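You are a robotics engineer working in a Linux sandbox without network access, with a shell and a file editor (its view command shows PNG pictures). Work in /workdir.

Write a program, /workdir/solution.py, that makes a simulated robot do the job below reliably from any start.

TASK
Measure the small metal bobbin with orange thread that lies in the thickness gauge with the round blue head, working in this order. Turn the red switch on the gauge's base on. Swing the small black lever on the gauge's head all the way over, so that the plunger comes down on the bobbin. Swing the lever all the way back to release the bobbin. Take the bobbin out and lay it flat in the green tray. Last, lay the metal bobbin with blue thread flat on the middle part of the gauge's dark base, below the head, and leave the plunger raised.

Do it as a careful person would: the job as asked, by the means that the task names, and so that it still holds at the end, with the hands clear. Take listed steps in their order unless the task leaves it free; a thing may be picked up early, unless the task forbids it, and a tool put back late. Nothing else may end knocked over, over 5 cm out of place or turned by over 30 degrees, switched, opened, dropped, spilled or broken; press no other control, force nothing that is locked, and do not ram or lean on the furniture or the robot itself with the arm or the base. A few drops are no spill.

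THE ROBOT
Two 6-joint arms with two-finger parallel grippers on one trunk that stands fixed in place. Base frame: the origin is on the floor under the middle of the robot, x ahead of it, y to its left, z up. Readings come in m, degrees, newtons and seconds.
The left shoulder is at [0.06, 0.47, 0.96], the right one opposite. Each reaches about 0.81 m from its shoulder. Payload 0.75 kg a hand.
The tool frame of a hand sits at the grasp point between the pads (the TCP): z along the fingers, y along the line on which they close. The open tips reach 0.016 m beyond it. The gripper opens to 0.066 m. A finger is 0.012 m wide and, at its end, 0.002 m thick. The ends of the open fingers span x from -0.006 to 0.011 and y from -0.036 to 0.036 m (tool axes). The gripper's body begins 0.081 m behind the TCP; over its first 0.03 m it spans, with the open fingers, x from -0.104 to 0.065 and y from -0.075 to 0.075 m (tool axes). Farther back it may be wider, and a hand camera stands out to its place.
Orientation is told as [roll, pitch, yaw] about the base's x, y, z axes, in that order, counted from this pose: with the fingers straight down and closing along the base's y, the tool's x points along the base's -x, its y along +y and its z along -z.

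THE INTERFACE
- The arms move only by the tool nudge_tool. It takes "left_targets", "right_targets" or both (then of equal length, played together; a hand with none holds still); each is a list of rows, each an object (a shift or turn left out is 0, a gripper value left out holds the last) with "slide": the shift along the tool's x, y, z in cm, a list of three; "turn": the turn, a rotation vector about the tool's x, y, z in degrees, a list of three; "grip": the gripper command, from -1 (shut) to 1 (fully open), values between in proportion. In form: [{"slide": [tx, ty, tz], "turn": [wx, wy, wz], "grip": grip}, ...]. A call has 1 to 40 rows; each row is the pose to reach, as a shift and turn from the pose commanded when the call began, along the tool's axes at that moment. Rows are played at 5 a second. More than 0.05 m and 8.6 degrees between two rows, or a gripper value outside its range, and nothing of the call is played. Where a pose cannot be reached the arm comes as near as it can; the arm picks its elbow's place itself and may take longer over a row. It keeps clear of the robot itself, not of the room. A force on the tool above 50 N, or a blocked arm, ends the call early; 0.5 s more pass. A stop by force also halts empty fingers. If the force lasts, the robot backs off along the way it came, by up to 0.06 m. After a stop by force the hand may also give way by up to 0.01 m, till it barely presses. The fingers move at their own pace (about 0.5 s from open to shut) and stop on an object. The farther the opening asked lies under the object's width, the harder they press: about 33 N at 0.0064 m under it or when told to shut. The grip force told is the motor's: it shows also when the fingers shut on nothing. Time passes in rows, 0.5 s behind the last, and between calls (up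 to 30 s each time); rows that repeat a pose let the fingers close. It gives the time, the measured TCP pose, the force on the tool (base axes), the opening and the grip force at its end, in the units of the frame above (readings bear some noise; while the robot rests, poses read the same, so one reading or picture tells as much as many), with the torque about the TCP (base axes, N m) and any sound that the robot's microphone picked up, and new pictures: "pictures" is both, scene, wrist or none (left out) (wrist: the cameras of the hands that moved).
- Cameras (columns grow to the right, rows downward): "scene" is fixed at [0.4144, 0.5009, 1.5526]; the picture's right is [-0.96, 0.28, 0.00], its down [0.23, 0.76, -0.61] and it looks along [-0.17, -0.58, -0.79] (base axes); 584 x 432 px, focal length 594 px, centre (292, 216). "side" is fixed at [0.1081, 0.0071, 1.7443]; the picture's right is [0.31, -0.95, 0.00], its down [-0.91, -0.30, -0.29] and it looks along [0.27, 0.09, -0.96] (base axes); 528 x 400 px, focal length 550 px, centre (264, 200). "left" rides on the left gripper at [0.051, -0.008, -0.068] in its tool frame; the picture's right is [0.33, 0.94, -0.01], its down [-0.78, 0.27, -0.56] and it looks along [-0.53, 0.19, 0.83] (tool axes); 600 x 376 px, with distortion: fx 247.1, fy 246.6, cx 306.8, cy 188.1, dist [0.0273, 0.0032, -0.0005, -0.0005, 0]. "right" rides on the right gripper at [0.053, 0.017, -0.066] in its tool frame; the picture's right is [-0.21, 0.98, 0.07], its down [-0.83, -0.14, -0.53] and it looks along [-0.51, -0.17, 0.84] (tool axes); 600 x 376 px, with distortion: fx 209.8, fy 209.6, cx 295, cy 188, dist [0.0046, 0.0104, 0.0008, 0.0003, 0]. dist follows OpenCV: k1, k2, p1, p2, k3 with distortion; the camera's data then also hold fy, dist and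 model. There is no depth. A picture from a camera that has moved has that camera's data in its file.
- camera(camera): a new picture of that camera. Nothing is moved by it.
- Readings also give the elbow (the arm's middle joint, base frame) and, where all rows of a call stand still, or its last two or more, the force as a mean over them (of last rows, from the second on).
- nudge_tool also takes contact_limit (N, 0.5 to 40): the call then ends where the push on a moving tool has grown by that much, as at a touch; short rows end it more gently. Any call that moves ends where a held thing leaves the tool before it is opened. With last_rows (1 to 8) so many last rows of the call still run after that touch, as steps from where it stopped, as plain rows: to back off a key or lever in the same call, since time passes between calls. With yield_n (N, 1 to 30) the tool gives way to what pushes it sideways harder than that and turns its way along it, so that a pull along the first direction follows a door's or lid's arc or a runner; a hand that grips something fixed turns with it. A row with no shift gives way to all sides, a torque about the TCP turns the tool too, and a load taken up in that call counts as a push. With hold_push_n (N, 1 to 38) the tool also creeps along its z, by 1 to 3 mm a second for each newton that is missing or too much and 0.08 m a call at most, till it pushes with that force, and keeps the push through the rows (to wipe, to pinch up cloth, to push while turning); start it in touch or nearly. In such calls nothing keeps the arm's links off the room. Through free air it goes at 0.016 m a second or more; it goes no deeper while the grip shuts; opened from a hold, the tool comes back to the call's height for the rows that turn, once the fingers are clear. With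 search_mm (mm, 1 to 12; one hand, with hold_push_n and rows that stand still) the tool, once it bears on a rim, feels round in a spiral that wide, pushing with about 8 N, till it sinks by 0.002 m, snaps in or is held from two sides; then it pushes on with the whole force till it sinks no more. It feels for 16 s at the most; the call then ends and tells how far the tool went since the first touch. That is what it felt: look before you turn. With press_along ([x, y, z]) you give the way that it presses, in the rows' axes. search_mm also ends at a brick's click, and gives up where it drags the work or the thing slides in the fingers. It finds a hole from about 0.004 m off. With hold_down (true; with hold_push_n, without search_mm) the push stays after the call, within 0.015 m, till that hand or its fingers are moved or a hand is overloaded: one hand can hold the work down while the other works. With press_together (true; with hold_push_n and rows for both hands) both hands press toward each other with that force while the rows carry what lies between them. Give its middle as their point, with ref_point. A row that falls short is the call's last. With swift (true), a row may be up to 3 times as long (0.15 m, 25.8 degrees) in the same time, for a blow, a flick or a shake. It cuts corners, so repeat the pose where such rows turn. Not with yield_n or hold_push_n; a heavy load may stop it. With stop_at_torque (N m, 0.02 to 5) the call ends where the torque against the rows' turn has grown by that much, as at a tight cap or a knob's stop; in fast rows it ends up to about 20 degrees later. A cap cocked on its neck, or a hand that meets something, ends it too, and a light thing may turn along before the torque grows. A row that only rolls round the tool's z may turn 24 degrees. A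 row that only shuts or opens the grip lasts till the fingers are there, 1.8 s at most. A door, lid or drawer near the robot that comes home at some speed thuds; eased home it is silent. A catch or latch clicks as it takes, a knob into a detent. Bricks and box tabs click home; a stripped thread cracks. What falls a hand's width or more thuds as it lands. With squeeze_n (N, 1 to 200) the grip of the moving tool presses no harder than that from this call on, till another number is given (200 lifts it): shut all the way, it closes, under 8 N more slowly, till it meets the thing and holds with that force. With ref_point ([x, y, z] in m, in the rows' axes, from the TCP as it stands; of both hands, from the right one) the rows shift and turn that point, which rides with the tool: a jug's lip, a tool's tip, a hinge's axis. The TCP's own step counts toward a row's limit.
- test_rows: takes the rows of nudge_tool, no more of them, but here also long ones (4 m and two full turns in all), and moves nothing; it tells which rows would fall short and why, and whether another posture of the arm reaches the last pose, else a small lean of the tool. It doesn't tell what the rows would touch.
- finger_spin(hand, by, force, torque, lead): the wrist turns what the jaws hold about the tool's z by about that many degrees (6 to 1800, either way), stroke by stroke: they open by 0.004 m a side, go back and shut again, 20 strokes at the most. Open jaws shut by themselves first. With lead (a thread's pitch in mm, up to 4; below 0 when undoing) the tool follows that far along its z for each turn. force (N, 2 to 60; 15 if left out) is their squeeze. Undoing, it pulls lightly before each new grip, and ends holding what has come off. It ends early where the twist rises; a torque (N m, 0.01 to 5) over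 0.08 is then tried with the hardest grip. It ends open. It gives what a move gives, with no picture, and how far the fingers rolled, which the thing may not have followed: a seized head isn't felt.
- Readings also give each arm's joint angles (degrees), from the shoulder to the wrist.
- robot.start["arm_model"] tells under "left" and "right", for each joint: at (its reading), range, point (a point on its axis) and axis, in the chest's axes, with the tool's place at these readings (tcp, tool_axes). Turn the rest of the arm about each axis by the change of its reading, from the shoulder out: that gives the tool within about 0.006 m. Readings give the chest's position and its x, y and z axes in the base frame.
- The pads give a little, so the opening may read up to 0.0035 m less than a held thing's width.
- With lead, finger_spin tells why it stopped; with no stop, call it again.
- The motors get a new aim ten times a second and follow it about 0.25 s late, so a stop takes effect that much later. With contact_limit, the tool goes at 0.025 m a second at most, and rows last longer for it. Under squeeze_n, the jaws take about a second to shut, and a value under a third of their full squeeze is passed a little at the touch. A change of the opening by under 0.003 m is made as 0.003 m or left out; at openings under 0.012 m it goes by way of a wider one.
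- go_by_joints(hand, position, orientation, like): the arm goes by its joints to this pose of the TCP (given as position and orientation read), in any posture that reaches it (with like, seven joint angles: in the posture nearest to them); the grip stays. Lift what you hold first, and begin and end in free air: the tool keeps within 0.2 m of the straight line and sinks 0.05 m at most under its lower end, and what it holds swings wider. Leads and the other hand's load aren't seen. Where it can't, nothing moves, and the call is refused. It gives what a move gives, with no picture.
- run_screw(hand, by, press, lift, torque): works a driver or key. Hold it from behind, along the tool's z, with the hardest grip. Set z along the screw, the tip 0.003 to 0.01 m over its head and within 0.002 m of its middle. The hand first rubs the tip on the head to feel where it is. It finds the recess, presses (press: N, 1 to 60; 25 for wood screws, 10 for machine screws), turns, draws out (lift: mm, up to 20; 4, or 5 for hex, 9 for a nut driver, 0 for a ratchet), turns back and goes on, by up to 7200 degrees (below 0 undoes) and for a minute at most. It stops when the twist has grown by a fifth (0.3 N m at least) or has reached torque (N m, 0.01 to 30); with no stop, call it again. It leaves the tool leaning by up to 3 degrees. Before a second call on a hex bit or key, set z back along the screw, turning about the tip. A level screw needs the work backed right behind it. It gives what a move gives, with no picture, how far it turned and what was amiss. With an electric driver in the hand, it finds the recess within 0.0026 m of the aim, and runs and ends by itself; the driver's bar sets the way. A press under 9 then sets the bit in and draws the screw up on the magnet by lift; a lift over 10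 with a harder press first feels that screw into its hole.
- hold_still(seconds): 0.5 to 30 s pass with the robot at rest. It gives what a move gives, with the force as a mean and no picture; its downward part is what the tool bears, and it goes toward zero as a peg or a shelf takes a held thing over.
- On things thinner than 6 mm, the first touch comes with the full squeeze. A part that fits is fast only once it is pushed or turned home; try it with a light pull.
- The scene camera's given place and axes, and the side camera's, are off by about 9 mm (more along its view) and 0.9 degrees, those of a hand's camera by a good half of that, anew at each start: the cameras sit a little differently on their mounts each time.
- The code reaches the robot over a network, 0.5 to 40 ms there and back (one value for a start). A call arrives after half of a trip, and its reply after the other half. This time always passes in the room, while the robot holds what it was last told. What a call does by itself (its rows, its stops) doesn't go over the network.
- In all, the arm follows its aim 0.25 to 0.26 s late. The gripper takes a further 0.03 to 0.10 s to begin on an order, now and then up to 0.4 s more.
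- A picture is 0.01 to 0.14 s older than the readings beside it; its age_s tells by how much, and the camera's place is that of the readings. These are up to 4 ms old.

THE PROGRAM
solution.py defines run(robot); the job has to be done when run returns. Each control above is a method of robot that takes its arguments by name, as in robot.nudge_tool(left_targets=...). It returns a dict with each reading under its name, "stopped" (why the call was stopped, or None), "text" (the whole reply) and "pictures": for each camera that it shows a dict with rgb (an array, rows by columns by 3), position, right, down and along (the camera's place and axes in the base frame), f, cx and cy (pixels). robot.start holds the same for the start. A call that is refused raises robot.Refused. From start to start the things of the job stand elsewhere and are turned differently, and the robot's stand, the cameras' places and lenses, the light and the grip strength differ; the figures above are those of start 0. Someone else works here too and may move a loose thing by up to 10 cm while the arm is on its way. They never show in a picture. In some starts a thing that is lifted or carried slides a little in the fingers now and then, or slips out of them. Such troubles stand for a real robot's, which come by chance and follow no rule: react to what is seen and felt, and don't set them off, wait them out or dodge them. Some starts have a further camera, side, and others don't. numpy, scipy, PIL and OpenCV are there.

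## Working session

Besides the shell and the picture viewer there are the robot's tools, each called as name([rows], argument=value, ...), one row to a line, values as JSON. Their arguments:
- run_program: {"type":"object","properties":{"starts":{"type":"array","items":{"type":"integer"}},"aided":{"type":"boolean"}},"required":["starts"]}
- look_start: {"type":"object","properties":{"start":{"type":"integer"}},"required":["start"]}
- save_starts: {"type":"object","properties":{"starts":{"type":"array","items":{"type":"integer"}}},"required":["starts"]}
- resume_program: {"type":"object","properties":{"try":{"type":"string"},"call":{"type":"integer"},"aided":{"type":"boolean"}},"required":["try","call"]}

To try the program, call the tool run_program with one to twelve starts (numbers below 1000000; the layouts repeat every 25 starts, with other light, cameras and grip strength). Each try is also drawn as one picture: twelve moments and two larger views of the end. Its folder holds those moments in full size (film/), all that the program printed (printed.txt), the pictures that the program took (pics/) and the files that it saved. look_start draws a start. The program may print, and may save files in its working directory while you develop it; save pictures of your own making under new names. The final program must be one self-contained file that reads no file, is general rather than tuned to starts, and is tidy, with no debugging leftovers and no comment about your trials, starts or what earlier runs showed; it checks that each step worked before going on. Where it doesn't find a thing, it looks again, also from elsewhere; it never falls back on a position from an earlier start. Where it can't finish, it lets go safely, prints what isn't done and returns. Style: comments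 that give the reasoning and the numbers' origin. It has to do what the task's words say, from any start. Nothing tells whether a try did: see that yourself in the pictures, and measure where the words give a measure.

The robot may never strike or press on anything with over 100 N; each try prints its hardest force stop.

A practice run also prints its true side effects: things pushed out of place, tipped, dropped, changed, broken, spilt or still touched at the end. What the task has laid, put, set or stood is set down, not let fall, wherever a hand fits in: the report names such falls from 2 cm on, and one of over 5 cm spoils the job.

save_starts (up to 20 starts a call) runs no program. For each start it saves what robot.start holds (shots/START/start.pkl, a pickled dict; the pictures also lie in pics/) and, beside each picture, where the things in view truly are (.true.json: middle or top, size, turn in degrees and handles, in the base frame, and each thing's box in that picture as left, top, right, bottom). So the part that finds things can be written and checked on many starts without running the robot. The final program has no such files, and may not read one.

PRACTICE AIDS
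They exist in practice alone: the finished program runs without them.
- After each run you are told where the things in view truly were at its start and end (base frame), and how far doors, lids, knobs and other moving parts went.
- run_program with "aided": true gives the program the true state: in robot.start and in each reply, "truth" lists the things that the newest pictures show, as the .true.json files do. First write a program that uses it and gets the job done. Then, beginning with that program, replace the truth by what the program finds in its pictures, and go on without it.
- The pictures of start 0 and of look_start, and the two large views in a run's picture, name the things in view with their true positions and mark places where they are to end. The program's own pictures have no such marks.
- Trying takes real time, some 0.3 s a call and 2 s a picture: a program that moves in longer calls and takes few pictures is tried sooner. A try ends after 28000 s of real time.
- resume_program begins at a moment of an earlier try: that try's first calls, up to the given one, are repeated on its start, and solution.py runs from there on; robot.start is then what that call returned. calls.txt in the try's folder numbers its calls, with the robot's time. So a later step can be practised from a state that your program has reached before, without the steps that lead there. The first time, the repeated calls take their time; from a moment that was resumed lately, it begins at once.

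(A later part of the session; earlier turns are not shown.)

```bash
cd /workdir && cat src/a_shapes.py && cat src/d_plan.py
```

```text
"""Measure a bobbin in the thickness gauge, put it in the tray and load the next one.

The arms lie millimetres and degrees from where they are read, while the parts are only a
centimetre across. So the program keeps one Kalman filter over the places of the things and the
errors of the arms and cameras, and feeds it with the outlines of the things in each picture.
Every step picks the arm and hand attitude with the most room, looks from close by, acts, and
looks again to see that it worked.

Lengths are in metres and angles in radians; shapes are written in millimetres.
"""
import itertools
from collections import namedtuple
from contextlib import suppress
from functools import cache, partial

import cv2
import numpy as np
from scipy.spatial import ConvexHull
from scipy.spatial.transform import Rotation

MM = 1e-3
DEG = np.pi / 180
UP = np.array([0.0, 0.0, 1.0])
FINGERS_DOWN = np.diag([-1.0, 1.0, -1.0])  # the tool's axes at roll = pitch = yaw = 0


class Setback(Exception):
    """An attempt did not go as planned; the step may look again and start over."""


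# ---------------------------------------------------------------------------------- geometry

def rot_x(angle):
    c, s = np.cos(angle), np.sin(angle)
    return np.array([[1, 0, 0], [0, c, -s], [0, s, c]])


def rot_y(angle):
    c, s = np.cos(angle), np.sin(angle)
    return np.array([[c, 0, s], [0, 1, 0], [-s, 0, c]])


def rot_z(angle):
    c, s = np.cos(angle), np.sin(angle)
    return np.array([[c, -s, 0], [s, c, 0], [0, 0, 1]])


def rotation(vector):
    return cv2.Rodrigues(np.array(vector, float))[0]


def rotation_vector(matrix):
    return Rotation.from_matrix(matrix).as_rotvec()


def length(vector):
    return float(np.linalg.norm(vector))


def attitude(heading, tilt, roll=np.pi):
    """Tool axes for fingers that lean from straight down by `tilt` and point toward `heading`.

    Rolled by half a turn, the hand has its camera on top, looking down on the work.
    """
    return rot_z(heading) @ rot_y(-tilt) @ FINGERS_DOWN @ rot_z(roll)


def box(low, high, radius=0.0):
    """Corner points of a box, its edges rounded by `radius`."""
    signs = np.array(list(itertools.product((-1, 1), repeat=3)))
    corners = np.where(signs < 0, np.add(low, radius), np.subtract(high, radius))
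    if not radius:
        return corners
    fan = np.array(list(itertools.product((0.0, 1.0), repeat=3))[1:])
    fan /= np.linalg.norm(fan, axis=1, keepdims=True)
    return (corners[:, None] + radius * signs[:, None] * fan).reshape(-1, 3)


def rings(x, y, radius, *heights, sides=24):
    """Level circles round (x, y): one height makes a disc, two make a cylinder."""
    turn = np.linspace(0, 2 * np.pi, sides, endpoint=False)
    circle = np.c_[x + radius * np.cos(turn), y + radius * np.sin(turn)]
    return np.vstack([np.c_[circle, np.full(sides, height)] for height in heights])


def box_skin(low, high, spacing):
    """A grid of points over the faces of a box."""
    ticks = [np.linspace(a, b, int(np.ceil((b - a) / spacing)) + 1) for a, b in zip(low, high)]
    grid = np.array(list(itertools.product(*ticks)))
    return grid[np.any((grid == low) | (grid == high), axis=1)]


# ------------------------------------------------------------------------------------ shapes

class Part:
    """A convex piece of a thing; its base, floor or body bears the thing's own name.

    cue: weights on log(red, green, blue) whose sum is higher inside its outline than outside;
         ratios of colours hold up under any brightness. A part with no cue is not looked for.
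    painted_on: for a flat mark, the name of the part that carries it.
    true_above: the outline is the real one only above this z (mm).
    """

    def __init__(self, name, points, cue=None, painted_on=None, true_above=-np.inf):
        self.name = name
        self.points = np.asarray(points, float) * MM
        self.cue = cue
        self.painted_on = painted_on
        self.true_above = true_above * MM
        self.planes = None
        if painted_on is None:
            self.planes = np.unique(ConvexHull(self.points).equations.round(6), axis=0)


GREY, BLUE, RED, GREEN = (-1.8, 0, 1.3), (-1, 0, 1), (1, -1, 0), (-1, 1.2, -0.2)
LIGHT, DARK, ANY_CHANGE = (0.3, 0.4, 0.2), (-0.4, -0.4, -0.2), (0, 0, 0)

# The shapes were measured by fitting outlines to hand-camera pictures. All things scale with the
# workplace, by a size factor near 1 that the filter estimates. The gauge's frame has its origin
# on top of the base under the plunger, x toward the column, y toward the lever and z up.
BENCH_LEVEL = -30 * MM
HEAD_CENTRE = np.array([0, 0, 145.3]) * MM
BASE_CENTRE, BASE_HALF = np.array([25, 0, 0]) * MM, np.array([75, 60]) * MM
GAUGE = [
    Part("gauge", box((-50, -60, -30), (100, 60, 0), 3.5), GREY),
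    Part("head", rings(0, 145.3, 35.9, -11.7, 11.6, sides=40)[:, [2, 0, 1]], BLUE),
    Part("bezel", box((-15, -23, 146), (-11, 23, 168.5))),
    Part("display", box((-15, -20.2, 149.1), (-15, 20.2, 165.4)), LIGHT, painted_on="bezel"),
    Part("column", rings(75.3, 0, 8.9, 0, 200, sides=16)),
    Part("bracket", box((8, -11, 94), (90, 11, 122))),
    Part("stem", rings(0, 0, 4.5, 70, 112, sides=8)),
    Part("plunger", rings(0, 0, 2.7, 20, 70, sides=8)),
    Part("shoe", rings(0, 0, 5.5, 19.8, 23, sides=12)),
    Part("collar", rings(-25, -40, 7.7, 0, 7.8, sides=16), RED),
]

# The job's things stand on the strip of bench between its front edge and the gauge's back.
# Behind that, other people's tools stand ever higher, and the hands keep out.
STRIP_FRONT, STRIP_BACK = -200 * MM, 160 * MM
BENCH = [Part("bench", box((-200, -1500, -100), (900, 1500, -30))),
         Part("low tools", box((150, -1500, -30), (900, 1500, 50))),
         Part("high tools", box((240, -1500, -30), (900, 1500, 450)))]

# The switch is a blade on the collar; its white mark points at OFF or, a quarter turn clockwise,
# at ON. Angles count from the gauge's x.
SWITCH_PIVOT = np.array([-25, -40, 0]) * MM
SWITCH_OFF, SWITCH_ON = 45 * DEG, -45 * DEG
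SWITCH = [Part("blade", box((-8, -5, 3), (8, 5, 23.5), 2.5), RED, true_above=11)]
SWITCH_MARK = np.array([(radius, 0, 24.2) for radius in (3, 4, 5, 6, 7)]) * MM

# The lever turns about the gauge's y: level and pointing to the front it lets the plunger down.
LEVER_PIVOT = np.array([0, 46.2, 145]) * MM
LEVER_LENGTH = 49.5 * MM
LEVER_OVER, LEVER_BACK = 0.0, 70 * DEG
LEVER = [Part("lever", box((-49.5, -3.6, -3.2), (0, 3.6, 3.2), 1.5), DARK)]

# The tray's frame is on the bench under its middle. Its outline is that of a solid block, but a
# hand or a line of sight meets only its walls and floor.
TRAY_FLOOR, TRAY_HEIGHT = 4 * MM, 40 * MM
TRAY_INSIDE = np.array([64.5, 94.5]) * MM
TRAY_GRID = np.array(list(itertools.product(range(-60, 61, 24), range(-90, 91, 30), (2, 40)))) * MM
TRAY = [
    Part("wall", np.vstack([rings(x, y, radius, height, sides=16)
                            for x in np.linspace(-61, 61, 4) for y in np.linspace(-91, 91, 5)
                            for radius, height in ((5.2, 1.5), (8.1, 39.6))]),
         GREEN, painted_on="tray"),
    Part("tray", box((-66, -96, 0), (66, 96, 4))),
] + [Part("wall", box(low, high)) for low, high in [
    ((-70, -100, 0), (-64, 100, 40)), ((64, -100, 0), (70, 100, 40)),
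    ((-70, -100, 0), (70, -94, 40)), ((-70, 94, 0), (70, 100, 40))]]

# A bobbin's frame is at its middle, z along its bore. The flange mirrors the lamps and may look
# anything from white to dark grey; the bore is always darker.
BOBBIN_RADIUS, BOBBIN_HEIGHT = 10.3 * MM, 9.2 * MM
THREAD = rings(0, 0, 9.5, -3.8, 3.8)
ON_RIM = rot_y(np.pi / 2)


def bobbin_parts(name):
    return [Part(name, rings(0, 0, 10.3, -4.6, 4.6, sides=16)),
            Part("flange", rings(0, 0, 10.3, 4.6), ANY_CHANGE, painted_on=name),
            Part("bore", rings(0, 0, 2.9, 4.6), DARK, painted_on=name)]


# All hand poses in this program are those of the middle between the fingers' ends, which lies
# here in the tool's frame. A finger's end is an edge 10 mm long.
TIP = np.array([3, 0, 15]) * MM
TIP_HALF_WIDTH = 5 * MM


def finger_section(opening, side, back):
    """Corners (mm from the tip) of a finger's cross-section `back` mm behind its end.

    The fingers are wedges up to 62 mm from the end, and toe in, so that they pinch with the ends.
    """
    taper = min(back, 62)
    return np.array([[x, side * (opening / MM / 2 + y), -back]
                     for x in (4.9 + 0.207 * taper, -4.9 - 0.356 * taper)
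                     for y in (-0.08 + 0.098 * taper, 1.98 + 0.428 * taper)])


def finger_parts(opening):
    """The fingers as their own camera sees them: wedges, and a bulge from 36 mm back."""
    parts = []
    for side in (1, -1):
        end, neck, root = (finger_section(opening, side, back) for back in (0, 36, 62))
        parts.append(Part(f"finger {side}", np.vstack([end, root]), DARK, true_above=-33))
        parts.append(Part("bulge", np.vstack([neck + (2, 0, 0), root + (12, 0, 0)])))
    return parts


@cache
def finger_skin(opening):
    """Points on both fingers, densest near the ends, where they pass the plunger."""
    points = []
    for side in (1, -1):
        for back in (0, 3, 6, 9, 12, 15, 19, 23, 28, 34, 41, 50, 62, 78):
            a, b, c, d = finger_section(opening, side, back)
            points += [a, b, c, d, (a + b) / 2, (c + d) / 2, (a + c) / 2, (b + d) / 2]
    return np.array(points) * MM


# The rest of the hand, after the data sheet and pictures: finger rail, wrist, and the housing
# that stands out on the side away from the hand camera.
HAND_SKIN = np.vstack([
    box_skin((-28, -75, -105), (32, 75, -81), 14),
    box_skin((-32, -32, -220), (45, 32, -105), 24),
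    box_skin((-60, -12, -140), (-32, 12, -112), 15),
    box_skin((-21, -21, -20), (21, 21, 12), 14) @ rot_y(25 * DEG).T + (-80, 0, -103),
]) * MM - TIP
CAMERA_SKIN = box_skin((-11, -11, -24), (11, 11, 0), 8) * MM  # in the camera's axes

# The robot's own deck, the shoulder mounts on it and the parked right arm.
ROBOT = [Part("deck", box((-300, -602, 788), (172, 602, 835))),
         Part("parked arm", box((-150, -560, 1080), (330, -380, 1420))),
         Part("mount", rings(60, -470, 77, 833, 982, sides=8)),
         Part("mount", rings(60, 470, 77, 833, 982, sides=8))]


# ------------------------------------------------------------------------ ways to do the steps

Pose = namedtuple("Pose", "place axes opening")

# One way for a hand to do a step. poses() works out its poses from the belief as it then is,
# touches names the parts that the fingers may touch, and drawback is how much less it is liked.
Way = namedtuple("Way", "poses touches drawback")

# A held bobbin: its name, its middle from the fingertips in the tool's axes, and how the hand
# was tilted and rolled when the bobbin lay flat.
Hold = namedtuple("Hold", "name offset tilt roll")

# A way chosen for an arm, with the joints at its first pose.
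Plan = namedtuple("Plan", "merit arm way joints")

CAMERA_UP, CAMERA_DOWN = np.pi, 0.0
MOST_TIPPED = 33 * DEG  # half the slant from which a bobbin would fall on its rim, not flat


def degrees(first, last, step):
    return np.arange(first, last + 1, step) * DEG


def ahead(axes):
    """The level direction in which a hand with level jaws points."""
    return axes[:, 2] * (1, 1, 0) / length(axes[:2, 2])


def tilt_and_roll(axes):
    return np.arccos(-axes[2, 2]), CAMERA_UP if axes[2, 0] > 0 else CAMERA_DOWN


def lead_in(pose, scale=1.0):
    """Two stops on the way to a pose, to look from; wide open fingers hide less."""
    stops = (80 * MM * scale, FULL_OPENING), ((12 + 20 * scale) * MM, 52 * MM)
    return [Pose(pose.place - back * pose.axes[:, 2], pose.axes, max(opening * scale, pose.opening))
            for back, opening in stops] + [pose]


def viewing_ways(scene, target, distance, liked_tilt, liked_heading=0.0):
    """Point the fingers at the target: it then shows in the clear half of the hand's picture."""
    def poses(heading, tilt):
        axes = attitude(scene.heading + heading, tilt)
        return [Pose(target - distance * axes[:, 2], axes, FULL_OPENING)]

    return [Way(partial(poses, heading, tilt), (),
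                0.6 * (abs(heading) - liked_heading) ** 2 + 5 * (tilt - liked_tilt) ** 2)
            for heading in degrees(-105, 105, 15) for tilt in degrees(35, 85, 10)]


def stroke(pose_at, first, sweep):
    """In to a control, along its arc, and out again."""
    count = int(abs(sweep) / (12 * DEG)) + 2
    arc = [pose_at(angle) for angle in np.linspace(first, first + sweep, count)]
    return lead_in(arc[0]) + arc[1:] + lead_in(arc[-1])[1:2]


def sweeps(needed, slack):
    """(sweep, drawback) of a stroke: all that is needed and the grip's slack, or else a part."""
    whole = abs(needed) + slack
    return [(np.copysign(sweep, needed), 1.5 * (whole - sweep) + 0.6 * (sweep < abs(needed)))
            for sweep in np.arange(whole, min(16 * DEG, abs(needed) + DEG), -4 * DEG)]


def switch_ways(scene, goal):
    """Pinch the blade and swing the hand round the switch's axis.

    The gauge's head leaves no room straight above, hence the tilt, and so the arm may need
    several strokes. The blade is stubby: pinched askew it still follows the fingers, unless they
    are turned just short of square to it, where the squeeze would turn it back.
    """
    def poses(first, sweep, tilt, roll):
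        def pose_at(angle):
            place = scene.from_gauge(SWITCH_PIVOT + rot_z(angle) @ (4.5 * MM, 0, 15 * MM))
            return Pose(place, attitude(scene.heading + angle, tilt, roll), 28 * MM)

        return stroke(pose_at, first, sweep)

    now = max(scene.belief["switch"][0], goal + DEG)
    # The pads give, so that the blade may trail the fingers by some 15 degrees.
    return [Way(partial(poses, now - skew + about, sweep, tilt, roll), ("blade", "collar"),
                drawback + 0.2 * skew + (tilt - 45 * DEG) ** 2 + 0.4 * (roll == CAMERA_DOWN))
            for skew in degrees(0, 120, 15) for about in (0, np.pi)
            for sweep, drawback in sweeps(goal - now, 20 * DEG)
            for tilt in degrees(36, 60, 8) for roll in (CAMERA_UP, CAMERA_DOWN)]


def lever_ways(scene, goal):
    """Clamp the lever's outer half and turn the hand with it.

    The gauge stands loose, and a mere push on the lever slides it over the bench; clamped, the
    lever is turned by a pure torque. With one finger above it and one below, the hand may point
    `aside` from the lever's own direction. Over a gauge that stands far off, the hand cannot get
    as steep as the raised lever. Then it starts with a `lead`, so that the squeeze itself draws
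    the lever out of its detent, and it takes the lever home by its flanks, at a `slant`.
    """
    def poses(sweep, lead, aside, slant, roll):
        def pose_at(angle):
            lever = rot_z(scene.heading) @ rot_y(angle)
            axes = lever @ attitude(aside, np.pi / 2 + slant, roll)
            end = scene.from_gauge(LEVER_PIVOT) - scene.size * LEVER_LENGTH * lever[:, 0]
            # The deeper the clamp, the more torque it holds; from aside, the head is in the way.
            along, beyond = (7, 2) if slant else (13, 8 + 9 * np.cos(aside) ** 2)
            return Pose(end + (along * lever[:, 0] + beyond * axes[:, 2]) * MM, axes,
                        26 * MM + 2 * LEVER_LENGTH * abs(lead))

        return stroke(pose_at, scene.belief["lever"][0] + lead, sweep)

    needed = goal - scene.belief["lever"][0]
    # Best is a hand turned so that its camera sees the lever from the side, not end on.
    holds = [((lead, aside, 0, roll),
              1.2 * (aside + np.sign(roll) * 20 * DEG) ** 2 + 0.2 * (roll < 0) + 5 * abs(lead))
             for aside in degrees(-90, 60, 10) for roll in (-np.pi / 2, np.pi / 2)
             for lead in -degrees(0, 24, 6) if not lead or lead > needed / 2]
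    holds += [((0, 0, slant, roll), 3 + slant)
              for slant in degrees(10, 90, 8) for roll in (CAMERA_UP, CAMERA_DOWN)]
    return [Way(partial(poses, sweep, *hold), ("lever",), drawback + awkwardness)
            for hold, awkwardness in holds
            for sweep, drawback in sweeps(needed - hold[0], 10 * DEG)]


def lane(scene, pose, scale):
    """From a pose with the bobbin resting, out to a height that just clears the tray's rim.

    On the gauge it first has to come out level from under the plunger.
    """
    stops = (0, 0), (0, 4), (3, 25), (8, 56)
    if scene.support(pose.place)[0] == "gauge":
        stops = (0, 0), (0, 4), (18 + 10 * scale, 6), (65 * scale, 28 * scale)
    return [pose._replace(place=pose.place + (up * UP - back * ahead(pose.axes)) * MM)
            for back, up in stops]


def stances(scene, place, bore=None):
    """(heading, tilt, scale of the way in, drawback) of a hand at a bobbin in this place.

    Under the gauge's head the hand must lie low enough for its camera, yet keep off the bench.
    A short way in serves where the gauge stands close to the robot's deck. At a bobbin on its
    rim, the hand must head along the `bore`.
    """
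    under_head = length((place - scene.frame("gauge")[0])[:2]) < 30 * MM
    headings = degrees(-120, 120, 10 if under_head else 15)
    if bore is not None:
        headings = (bore - scene.heading) % np.pi - np.array([0, np.pi])
    return [(heading, tilt, scale, 0.15 * heading ** 2 + 1.2 * (1 - scale)) for heading in headings
            for tilt in (degrees(46, 60, 2) if under_head else degrees(20, 60, 4))
            for scale in ((1.0,) if scene.support(place)[0] == "tray" else (1.0, 0.45))]


def picking_ways(scene, name, liked_tilt, roll):
    """Take the bobbin by its rims, with the fingers' lowest corner just off what it lies on."""
    def poses(heading, tilt, scale):
        axes = attitude(scene.heading + heading, tilt, roll)
        radius, middle = scene.size * BOBBIN_RADIUS, scene.frame(name)[0]
        place = middle + 6 * MM * np.sin(tilt) * ahead(axes)
        place[2] = scene.height(scene.rests_at[name]) + TIP_HALF_WIDTH * np.sin(tilt) + 1.5 * MM
        if name in scene.on_rim:
            place = middle - 6 * MM * np.cos(tilt) * UP  # the same hold, once it is turned level
        # Near the plunger its shoe must stay between the fingers, so they close toward it.
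        to_plunger = scene.frame("gauge")[0] - middle
        shift, spare = 0.0, 9 * MM
        if length(to_plunger) < 20 * MM:
            shift = to_plunger @ axes[:, 1]
            shift, spare = shift - np.clip(shift, -2 * MM, 2 * MM), 4.5 * MM
        low, high = min(-spare, shift - 2 * MM), max(spare, shift + 2 * MM)
        parted = Pose(place + (low + high) / 2 * axes[:, 1], axes, 2 * radius + high - low)
        closed = Pose(place + shift * axes[:, 1], axes, 2 * radius)
        return lead_in(parted, scale) + lane(scene, closed, scale)

    lies_at = scene.frame(name)[0]
    return [Way(partial(poses, heading, tilt, scale), (name, scene.support(lies_at)[0]),
                drawback + 1.5 * abs(tilt - liked_tilt) + 0.8 * (roll == CAMERA_DOWN))
            for heading, tilt, scale, drawback in stances(scene, lies_at, scene.on_rim.get(name))
            if abs(tilt - liked_tilt) < MOST_TIPPED - 3 * DEG]


def laying_ways(scene, hold, thing, spots):
    """Set the held bobbin down at one of the spots: (x, y, drawback) in a thing's frame."""
    def spot(x, y):
        origin, axes, size = scene.frame(thing)
        return origin + size * axes @ (x, y, 0)

    def poses(x, y, heading, tilt, scale):
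        middle = spot(x, y)
        floor = scene.height(scene.support(middle)[1])
        # Held at another tilt than it was taken with, it lands on one rim and then tips flat.
        raised = BOBBIN_HEIGHT / 2 + 0.8 * BOBBIN_RADIUS * abs(tilt - hold.tilt)
        middle[2] = floor + scene.size * raised
        axes = attitude(scene.heading + heading, tilt, hold.roll)
        place = middle - axes @ hold.offset
        place[2] = max(place[2], floor + TIP_HALF_WIDTH * np.sin(tilt) + MM)
        down = Pose(place, axes, 2 * scene.size * BOBBIN_RADIUS)
        parted = down._replace(opening=down.opening + 9 * MM)
        return (lead_in(parted, scale) + lane(scene, down, scale))[::-1]

    ways = []
    for x, y, off_centre in spots:
        touches = hold.name, scene.support(spot(x, y))[0]
        ways += [Way(partial(poses, x, y, heading, tilt, scale), touches,
                     off_centre + drawback + 4 * (tilt - hold.tilt) ** 2)
                 for heading, tilt, scale, drawback in stances(scene, spot(x, y))
                 if abs(tilt - hold.tilt) < MOST_TIPPED]
    return ways


# ------------------------------------------------------------------------------------ planning

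class Planner:
    """Room to move for one arm, among the things as they are believed to stand just now."""

    def __init__(self, scene, arm, hold=None):
        self.scene, self.arm, self.hold = scene, arm, hold
        standing = scene.located - ({hold.name} if hold else set())
        self.solids = Solids(scene.placed_parts(standing) + arm.trunk_parts
                             + [(part, scene.frame("bench")) for part in BENCH])
        self.load = np.zeros((0, 3))
        if hold:
            flat = attitude(0, hold.tilt, hold.roll)
            self.load = hold.offset + scene.size * scene.parts[hold.name][0].points @ flat

    def room(self, joints, opening, touches=()):
        """The least distance to anything: from the fingers, and from the rest of the arm."""
        place, axes = self.arm.true_pose(joints)
        fingers = np.vstack([finger_skin(round(opening, 3)), self.load])
        wrist = place - (self.arm.hand + TIP[2]) * axes[:, 2]
        forearm = np.linspace(wrist, self.arm.elbow(joints), 8)
        distances = self.solids.distances(
            np.vstack([place + np.vstack([fingers, self.arm.body]) @ axes.T, forearm]))
        distances[:, -len(forearm):] -= 45 * MM  # half the forearm's thickness
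        watched = ~np.isin(self.solids.names, touches)
        return (distances[watched, :len(fingers)].min(),
                min(distances[:, len(fingers):].min(), self.arm.room_to_trunk(joints)))

    def best(self, ways, least=5 * MM, spare=3.5 * DEG):
        """The plan with the most room and leeway, or None.

        The hand's body must have the `least` room, and the joints an angle to `spare`.
        """
        best = None
        for way in sorted(ways, key=lambda way: way.drawback):
            if best and best.merit > 3.7 - way.drawback:  # the rest cannot be much better
                break
            poses = way.poses()
            for wrist_side in (1, -1):
                path = self.arm.joints_along(poses, wrist_side, spare)
                if path is not None:
                    to_beat = best.merit + way.drawback if best else -np.inf
                    merit = self.merit(poses, path, way.touches, least, to_beat)
                    if merit > to_beat:
                        best = Plan(merit - way.drawback, self.arm, way, path[0])
        return best

    def merit(self, poses, path, touches, least, to_beat):
        """Up to a point each for leeway, a bent wrist, and room for fingers and for body."""
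        ease = (min(min(map(self.arm.leeway, path)) / (12 * DEG), 1)
                + min(np.abs(path[:, 4]).min() / (30 * DEG), 1)
                - np.abs(path[0] - self.arm.joints).sum() * (0.16 if self.hold else 0.04)
                - sum(0.7 * np.exp(-length(path[0] - bad) ** 2) for bad in self.arm.shunned))
        fingers, body = least, least + 12 * MM
        for i in np.argsort([pose.place[2] for pose in poses]):
            room = self.room(path[i], poses[i].opening, touches)
            fingers, body = np.minimum((fingers, body), room)
            merit = ease + fingers / least + (body - least) / (12 * MM)
            if fingers < least / 5 or body < least or merit < to_beat:
                return -np.inf
        return merit

    def free_between(self, first, last, margin, ceiling, ends):
        """Whether a straight line in joint space keeps the margin.

        The route's `ends` (joints, room) may have less, but the room must grow away from them.
        """
        count = int(length((last - first) * REACH) / (margin / 2)) + 2
        for joints in self.scene.random.permutation(np.linspace(first, last, count)[1:]):
            if self.hold:  # a bobbin is carried low and over the bench, in case it slips
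                x, _, z = self.scene.within("bench", self.arm.true_pose(joints)[0])
                if z > ceiling or x < STRIP_FRONT + 50 * MM:
                    return False
            needed = [room - 3 * MM + margin * length((joints - end) * REACH) / 0.1
                      for end, room in ends]
            # Through a straight wrist the robot steers by itself, and refuses a tight passage.
            extra = 6 * MM * (1 + len(self.arm.shunned)) * (abs(joints[4]) < STRAIGHT_WRIST)
            if min(self.room(joints, self.arm.opening)) < min(margin + extra, *needed):
                return False
        return True

    def route(self, goal, margin):
        """Corners of a free path to these joints, or None.

        Unless the straight line is free, random paths are grown from both ends until two meet.
        """
        arm, random = self.arm, self.scene.random
        ends = [(end, min(self.room(end, arm.opening))) for end in (arm.joints, goal)]
        if self.free_between(arm.joints, goal, margin, 0.06, ends):
            return [goal]
        trees = [[arm.joints]], [[goal]]
        for trial, extent in enumerate(np.geomspace(0.01, 0.2, 3000)):
            free = partial(self.free_between, margin=margin * (1 - trial / 6000),
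                           ceiling=0.045 + 1.5 * extent, ends=ends)
            tree, other = trees[trial % 2], trees[1 - trial % 2]
            path = tree[int(len(tree) * random.uniform() ** 2)]
            aside = extent * random.normal(size=6) / REACH * (1, 1, 1, 0.7, 0.7, 0.3)
            onward = other[0][0] - path[-1]
            corner = path[-1] + random.uniform() * aside + random.uniform() ** 3 * onward
            if arm.leeway(corner) < 2 * DEG or not free(path[-1], corner):
                continue
            tree.append(path + [corner])
            nearest = min(other, key=lambda path: length((path[-1] - corner) * REACH))
            if free(corner, nearest[-1]):
                whole = (tree[-1] + nearest[::-1])[::-1 if trial % 2 else 1]
                corners = whole[:1]
                for corner, following in zip(whole[1:], whole[2:]):
                    if not free(corners[-1], following):
                        corners.append(corner)
                return corners[1:] + [goal]
        return None
```

```bash
cd /workdir && cat src/e_job.py
```

```text
# ------------------------------------------------------------------------------------- the job

# Places to lay a bobbin: x, y in the thing's frame, and how much less the place is liked.
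TRAY_SPOTS = [(x * MM, y * MM, (x / 70) ** 2 + (y / 100) ** 2)
              for x in (-36, 0, 36) for y in (-66, -33, 0, 33, 66)]
ANVIL_SPOTS = [(-2 * MM, 1 * MM, 0.0), (-10 * MM, 2 * MM, 0.8), (-17 * MM, 4 * MM, 1.8)]

CONTROLS = {"switch": (switch_ways, 30), "lever": (lever_ways, 35)}  # with the squeeze in N
BOBBIN_SQUEEZE = 15
ATTEMPTS = 8


class Job:
    def __init__(self, robot):
        self.robot = robot
        self.scene = Scene()
        self.arms = [Arm(robot, name, self.scene.belief) for name in ("left", "right")]
        self.fixed_cameras = [name for name in ("scene", "side") if name in robot.start["pictures"]]
        for name in self.fixed_cameras:  # 9 mm and 0.9 degrees off, says the data sheet
            self.scene.belief.reset(f"{name} camera", 0, [0.006, 0.006, 0.01] + [0.6 * DEG] * 3)
        self.aligned = set()  # the arms whose cameras have seen the gauge
        self.arm = None  # the arm at work; the other one is parked
        self.hold = None
        self.way_out = []  # poses that take the hand back into free air
        self.taken_home = None  # (control, end) after a stroke that clicked or went all the way

    # Looking

    def fixed_views(self):
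        return [View(self.scene.belief, name, self.robot.camera(camera=name)["pictures"][name])
                for name in self.fixed_cameras]

    def outlooks(self):
        """Views of the whole bench: as it is, with the arms out of the way, then from the hands."""
        yield self.fixed_views()
        self.withdraw()
        yield self.fixed_views()
        for arm in self.arms:
            for waist in (0, 35, 70):
                arm.swing([PARKED + (waist * DEG, 0, 0, 0, -25 * DEG, 0)])
                yield [arm.picture()] + self.fixed_views()
            arm.swing([PARKED])

    def survey(self):
        """Find the gauge and the tray where they are not known, or no longer as believed."""
        scene, outlooks = self.scene, self.outlooks()
        while scene.lost:
            views = next(outlooks, None)
            if views is None:
                raise Setback(f"the {min(scene.lost)} is not in sight")
            if "gauge" in scene.lost:
                self.aligned.clear()
                scene.find_gauge(views)
            if scene.lost == {"tray"}:
                scene.find_tray(views)

    def look(self, at="bench"):
        """A hand-camera picture, used to place hand, gauge and tray against one another.

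        `at` is the thing that the hand is about to come close to: that must not have been lost.
        """
        scene = self.scene
        if at == "tray":  # from close by, the hand camera may see only a corner of it
            for view in self.fixed_views():
                scene.track_tray(view)
        view = self.arm.picture()
        if self.arm.opening > 45 * MM:
            scene.fit(view, "fingers")
        if not scene.track_gauge(view) and at == "gauge":
            scene.lost.add("gauge")
        scene.track_tray(view)
        if at in scene.lost:
            raise Setback(f"the {at} is not seen where it was")
        return view

    def look_over(self, arm, target, *how):
        """Bring a hand's camera to a distance from a place, with ample room round the hand."""
        ways = viewing_ways(self.scene, target, *how)
        self.travel(self.choose(ways, [arm], least=self.margin(arm)))

    def align(self, arm):
        """Two looks at the gauge from different distances tell its size and the arm's errors."""
        for distance in (0.2, 0.13):
            self.look_over(arm, self.scene.from_gauge((0.025, 0, 0.125)), distance, 70 * DEG)
            self.look(at="gauge")
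            self.aligned.add(arm)

    def likely_places(self, name):
        """Where a bobbin was last, where the fixed cameras see one, then all along the bench."""
        scene = self.scene
        if name in scene.rests_at:
            yield scene.frame(name)[0]
        elif name == "orange":
            yield scene.frame("gauge")[0]
        self.withdraw()
        yield from scene.bobbin_spots(name, self.fixed_views(), scene.frame("gauge")[0], 0.45)[:3]
        for y in (0, 0.15, -0.15, 0.3, -0.3):
            yield scene.from_gauge((-0.04, y, BENCH_LEVEL))

    def spot_bobbin(self, name):
        """Find a bobbin with a hand's camera, looking aslant so that its thread shows."""
        for place, heading in zip(self.likely_places(name), itertools.cycle((0, 60 * DEG))):
            ways = viewing_ways(self.scene, place, 0.15, 65 * DEG, heading)
            if self.plan(ways, self.arms, least=15 * MM):
                self.begin(lambda: self.choose(ways, self.arms, least=15 * MM))
                if self.scene.find_bobbin(name, self.look(), place, 0.2):
                    return
        raise Setback(f"the {name} bobbin is not to be seen lying flat")

    # Choosing and travelling

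    def margin(self, arm):
        """Room to keep in free moves: until it has seen the gauge, a hand may be 3 cm off."""
        return 20 * MM if arm in self.aligned else 45 * MM

    def plan(self, ways, arms, hold=None, least=5 * MM):
        """The best plan, or None. Changing arms takes time, so the one at work is preferred."""
        plans = [Planner(self.scene, arm, hold).best(ways, least) for arm in arms]
        plans = [plan._replace(merit=plan.merit + 0.4 * (plan.arm is self.arm))
                 for plan in plans if plan]
        return max(plans, key=lambda plan: plan.merit, default=None)

    def choose(self, ways, arms, least=5 * MM):
        plan = self.plan(ways, arms, self.hold, least)
        if plan is None:
            raise Setback("no arm has reach and room for it")
        return plan

    def go(self, arm, goal, margin):
        corners = Planner(self.scene, arm).route(goal, margin)
        if corners is None:
            raise Setback(f"the {arm.name} arm finds no free path")
        arm.swing(corners)

    def park(self, arm):
        if np.abs(arm.joints - PARKED)[:3].max() < 8 * DEG:
            return
        if "gauge" in self.scene.located:
            self.go(arm, PARKED, self.margin(arm))
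        else:
            arm.fold_up()

    def withdraw(self):
        """Fold both arms away; a held bobbin is laid on the bench first."""
        if self.hold:
            self.lay_down(*self.carrying_to_bench(self.arm.pose()[0]))
        for arm in self.arms:
            self.park(arm)

    def travel(self, plan):
        """Take an empty hand to a plan's first pose, and the other arm out of its way."""
        for arm in self.arms:
            if arm is not plan.arm:
                self.park(arm)
        self.arm, opening = plan.arm, plan.way.poses()[0].opening
        if abs(self.arm.opening - opening) > 3 * MM:
            self.arm.grip(opening)
        self.go(self.arm, plan.joints, self.margin(self.arm))

    def begin(self, choose):
        """Go to the first pose of the chosen plan. A new arm is aligned first; then choose anew."""
        plan = choose()
        while plan.arm not in self.aligned:
            self.align(plan.arm)
            plan = choose()
        self.travel(plan)
        return plan.way

    def recheck(self, way, planned):
        """The way's poses after a look, if they are still about the planned ones and free."""
        poses, planner = way.poses(), Planner(self.scene, self.arm, self.hold)
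        if (length(poses[0].place - planned[0].place) > 25 * MM
                or not planner.best([way], least=2 * MM, spare=0.5 * DEG)):
            raise Setback("things do not stand where the move was planned for")
        return poses

    def close_in(self, way, look):
        """From the far stop to the working pose, correcting by a look from each stop."""
        planned = way.poses()
        look()
        poses = self.recheck(way, planned)
        self.way_out = poses[:1]
        self.arm.follow(poses[1], opening=poses[1].opening)
        look()
        poses = self.recheck(way, poses)
        self.arm.follow(poses[1], opening=poses[2].opening)
        self.way_out = poses[1::-1]
        self.arm.approach(poses[2])
        return poses

    def back_out(self):
        poses, self.way_out = self.way_out, []
        if path := poses and self.arm.line(poses, 6 * MM, whole=False):
            self.arm.play(path)

    # The steps

    def read_control(self, name):
        read = self.scene.read_switch if name == "switch" else self.scene.read_lever
        return read(self.look(at="gauge"))

    def stroke(self, name, goal):
        """Take hold of the switch or the lever and turn it toward the goal, up to its click."""
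        scene = self.scene
        ways, squeeze = CONTROLS[name]
        way = self.begin(lambda: self.choose(ways(scene, goal), self.arms))
        poses = self.close_in(way, partial(self.read_control, name))
        try:
            self.arm.turn_to_click(poses[3:-1], squeeze)
        finally:
            place, axes = self.arm.pose()
            needed = goal - scene.belief[name][0]
            left = abs(needed) - length(rotation_vector(axes @ poses[2].axes.T))
            if self.arm.clicked or left < -5 * DEG:
                self.taken_home, left = (name, goal), 0
            scene.belief.reset(name, goal - np.copysign(max(left, DEG), needed), [3 * DEG])
            scene.doubt_gauge()
            self.way_out = lead_in(Pose(place, axes, poses[2].opening))[1::-1]
            self.arm.grip(poses[2].opening)
        self.back_out()
        self.arm.grip(FULL_OPENING)

    def work_control(self, name, origin, goal):
        """Bring the switch or the lever to the other end of its travel, stroke by stroke."""
        for _ in range(5):
            angle = None
            if self.taken_home != (name, goal):
                self.stroke(name, goal)
                angle = self.read_control(name)
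            if angle is None:
                self.look_over(self.arm, self.scene.frame(name)[0], 0.11, 55 * DEG, 60 * DEG)
                angle = self.read_control(name)
            # A picture may err by 7 degrees, and from that near the detent draws the control in.
            short = None if angle is None else (goal - angle) * np.sign(goal - origin)
            if (short is None or short < 12 * DEG if self.taken_home == (name, goal)
                    else short is not None and short < 2 * DEG):
                self.scene.belief.reset(name, goal, [2 * DEG])
                return
            self.taken_home = None
        raise Setback(f"the {name} does not come to its end")

    def pick_plan(self, name, thing, spots):
        """The best way to take a bobbin so that the same hand can lay it on one of the spots."""
        plans = []
        for arm, roll in itertools.product(self.arms, (CAMERA_UP, CAMERA_DOWN)):
            tilt = 48 * DEG
            hold = Hold(name, attitude(0, tilt, roll).T @ (-4.5 * MM, 0, 0), tilt, roll)
            laying = self.plan(laying_ways(self.scene, hold, thing, spots), [arm], hold, 7 * MM)
            if laying:
                tilt, _ = tilt_and_roll(laying.way.poses()[0].axes)
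                picking = self.plan(picking_ways(self.scene, name, tilt, roll), [arm])
                if picking:
                    plans.append(picking._replace(merit=picking.merit + laying.merit / 2))
        return max(plans, key=lambda plan: plan.merit, default=None)

    def pick_up(self, name, thing, spots):
        scene = self.scene

        def choose():
            any_way = [way for roll in (CAMERA_UP, CAMERA_DOWN)
                       for way in picking_ways(scene, name, 40 * DEG, roll)]
            direct = name not in scene.on_rim and self.pick_plan(name, thing, spots)
            return direct or self.choose(any_way, self.arms)

        def look():
            view = self.look(at=scene.support(scene.frame(name)[0])[0])
            if not scene.find_bobbin(name, view, scene.frame(name)[0], 25 * MM):
                raise Setback(f"the {name} bobbin is gone from its place")

        poses = self.close_in(self.begin(choose), look)
        arm, width = self.arm, poses[3].opening
        arm.creep(poses[3], opening=width + 2 * MM)
        arm.grip(0, BOBBIN_SQUEEZE)
        if not width - 5 * MM < arm.opening < width + 3 * MM:  # the pads give by up to 3.5 mm
            arm.grip(width + 9 * MM)
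            raise Setback(f"the fingers missed the {name} bobbin")
        place, axes = arm.pose()
        offset = axes.T @ (scene.frame(name)[0] - place) * (1, 0, 1)  # the jaws centre it
        if name in scene.on_rim:  # a quarter turn about the jaws' line will bring it level
            axes = rotation(np.pi / 2 * np.cross(UP, ahead(axes))) @ axes
        self.hold = Hold(name, offset, *tilt_and_roll(axes))
        scene.located.discard(name)
        self.way_out = poses[4:]
        self.back_out()

    def carrying(self, thing, spots, least=5 * MM):
        """A plan to lay the held bobbin on one of the spots, and the route there; or None."""
        ways = laying_ways(self.scene, self.hold, thing, spots)
        plan = self.plan(ways, [self.arm], self.hold, least)
        corners = plan and Planner(self.scene, self.arm, self.hold).route(plan.joints, 12 * MM)
        return corners and (plan, corners)

    def carrying_to_bench(self, near, suits=lambda place: True):
        """The same for a free place on the bench, the nearest to a point among those that suit."""
        scene = self.scene
        things = Solids(scene.placed_parts(scene.located))
        grid = np.array([scene.from_gauge((x, y, BENCH_LEVEL + 2 * MM))
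                         for x in (-0.1, -0.05, 0.0, 0.05) for y in np.arange(-0.3, 0.31, 0.05)])
        free = grid[things.distances(grid).min(axis=0) > 38 * MM]
        for place in filter(suits, sorted(free, key=lambda place: length(place - near))):
            x, y, _ = scene.within("bench", place)
            if carrying := self.carrying("bench", [(x, y, 0)], 10 * MM):
                return carrying
        raise Setback(f"the hand finds no place for the {self.hold.name} bobbin")

    def relaying(self, thing, spots):
        """Where the hand cannot reach the spots: to a place on the bench from which a hand can."""
        scene, name, here = self.scene, self.hold.name, self.arm.pose()[0]

        def leads_on(place):
            scene.expect_bobbin(name, place)
            onward = length(place - taken_from) > 30 * MM and self.pick_plan(name, thing, spots)
            scene.located.remove(name)
            return onward

        taken_from = scene.frame(name)[0]
        return self.carrying_to_bench((here + scene.frame(thing)[0]) / 2, leads_on)

    def lay_down(self, plan, corners):
        scene, arm, name = self.scene, self.arm, self.hold.name
        arm.swing(corners)
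        poses = plan.way.poses()
        support, _ = scene.support(poses[3].place)
        for stop in (0, 1):
            self.look(at=support)
            poses = self.recheck(plan.way, poses)
            self.way_out = poses[stop::-1]
            arm.follow(*poses[stop:stop + 2])
        self.check_hold()
        arm.settle(poses[2], 1.5 * MM)
        arm.creep(poses[3])
        self.hold = None
        scene.expect_bobbin(name, poses[3].place)
        arm.grip(poses[4].opening)
        self.way_out = poses[5:]
        self.back_out()
        arm.grip(poses[6].opening)
        if not scene.find_bobbin(name, self.look(), poses[3].place, 25 * MM):
            self.spot_bobbin(name)

    def check_hold(self):
        """Notice a bobbin that has left the fingers; the search for it begins under the hand."""
        if not self.hold:
            return
        self.arm.grip(0, BOBBIN_SQUEEZE)
        if self.arm.opening < 1.3 * self.scene.size * BOBBIN_RADIUS:
            name, self.hold = self.hold.name, None
            self.scene.expect_bobbin(name, self.arm.pose()[0])
            self.scene.located.discard(name)
            raise Setback(f"the {name} bobbin slipped out of the fingers")

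    def in_place(self, name, thing):
        """Whether the bobbin lies flat in the tray, or on the middle of the gauge's base."""
        scene = self.scene
        place = scene.frame(name)[0]
        return (name not in scene.on_rim and scene.support(place)[0] == thing
                and (thing == "tray" or length(scene.within("gauge", place)[:2]) < 25 * MM))

    def move_bobbin(self, name, thing, spots):
        for _ in range(3):
            if not self.hold:
                if name not in self.scene.located:
                    self.spot_bobbin(name)
                if self.in_place(name, thing) and not self.pick_plan(name, thing, spots):
                    return  # it has slipped into its place, and no hand fits in to lay it anew
                self.pick_up(name, thing, spots)
            self.lay_down(*(self.carrying(thing, spots) or self.relaying(thing, spots)))
            if self.in_place(name, thing):
                return
        raise Setback(f"the {name} bobbin does not come to lie in its place")

    def attempt(self, step):
        """Do a step, starting it over from free air after each setback."""
        for arm in self.arms:
            arm.shunned.clear()
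        for _ in range(ATTEMPTS):
            try:
                self.back_out()
                self.check_hold()
                self.survey()
                step()
                return True
            except (Setback, self.robot.Refused) as setback:
                print(f"Starting the step over: {setback}.")
                if self.arm:
                    self.arm.shunned.append(self.arm.joints)
        return False

    def run(self):
        steps = [
            ("turn the switch on", self.work_control, "switch", SWITCH_OFF, SWITCH_ON),
            ("swing the lever over", self.work_control, "lever", LEVER_BACK, LEVER_OVER),
            ("swing the lever back", self.work_control, "lever", LEVER_OVER, LEVER_BACK),
            # From here on the hands work low over the bench and must know where it lies.
            ("find the blue bobbin", self.spot_bobbin, "blue"),
            ("lay the orange bobbin in the tray", self.move_bobbin, "orange", "tray", TRAY_SPOTS),
            ("lay the blue bobbin on the gauge", self.move_bobbin, "blue", "gauge", ANVIL_SPOTS),
        ]
        while steps and self.attempt(partial(*steps[0][1:])):
            del steps[0]
        undone = [label for label, *_ in steps]
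        if not self.attempt(self.withdraw):
            undone.append("take the hands away")
        print("Not done: " + "; ".join(undone) if undone else "Done.")


def run(robot):
    Job(robot).run()
```

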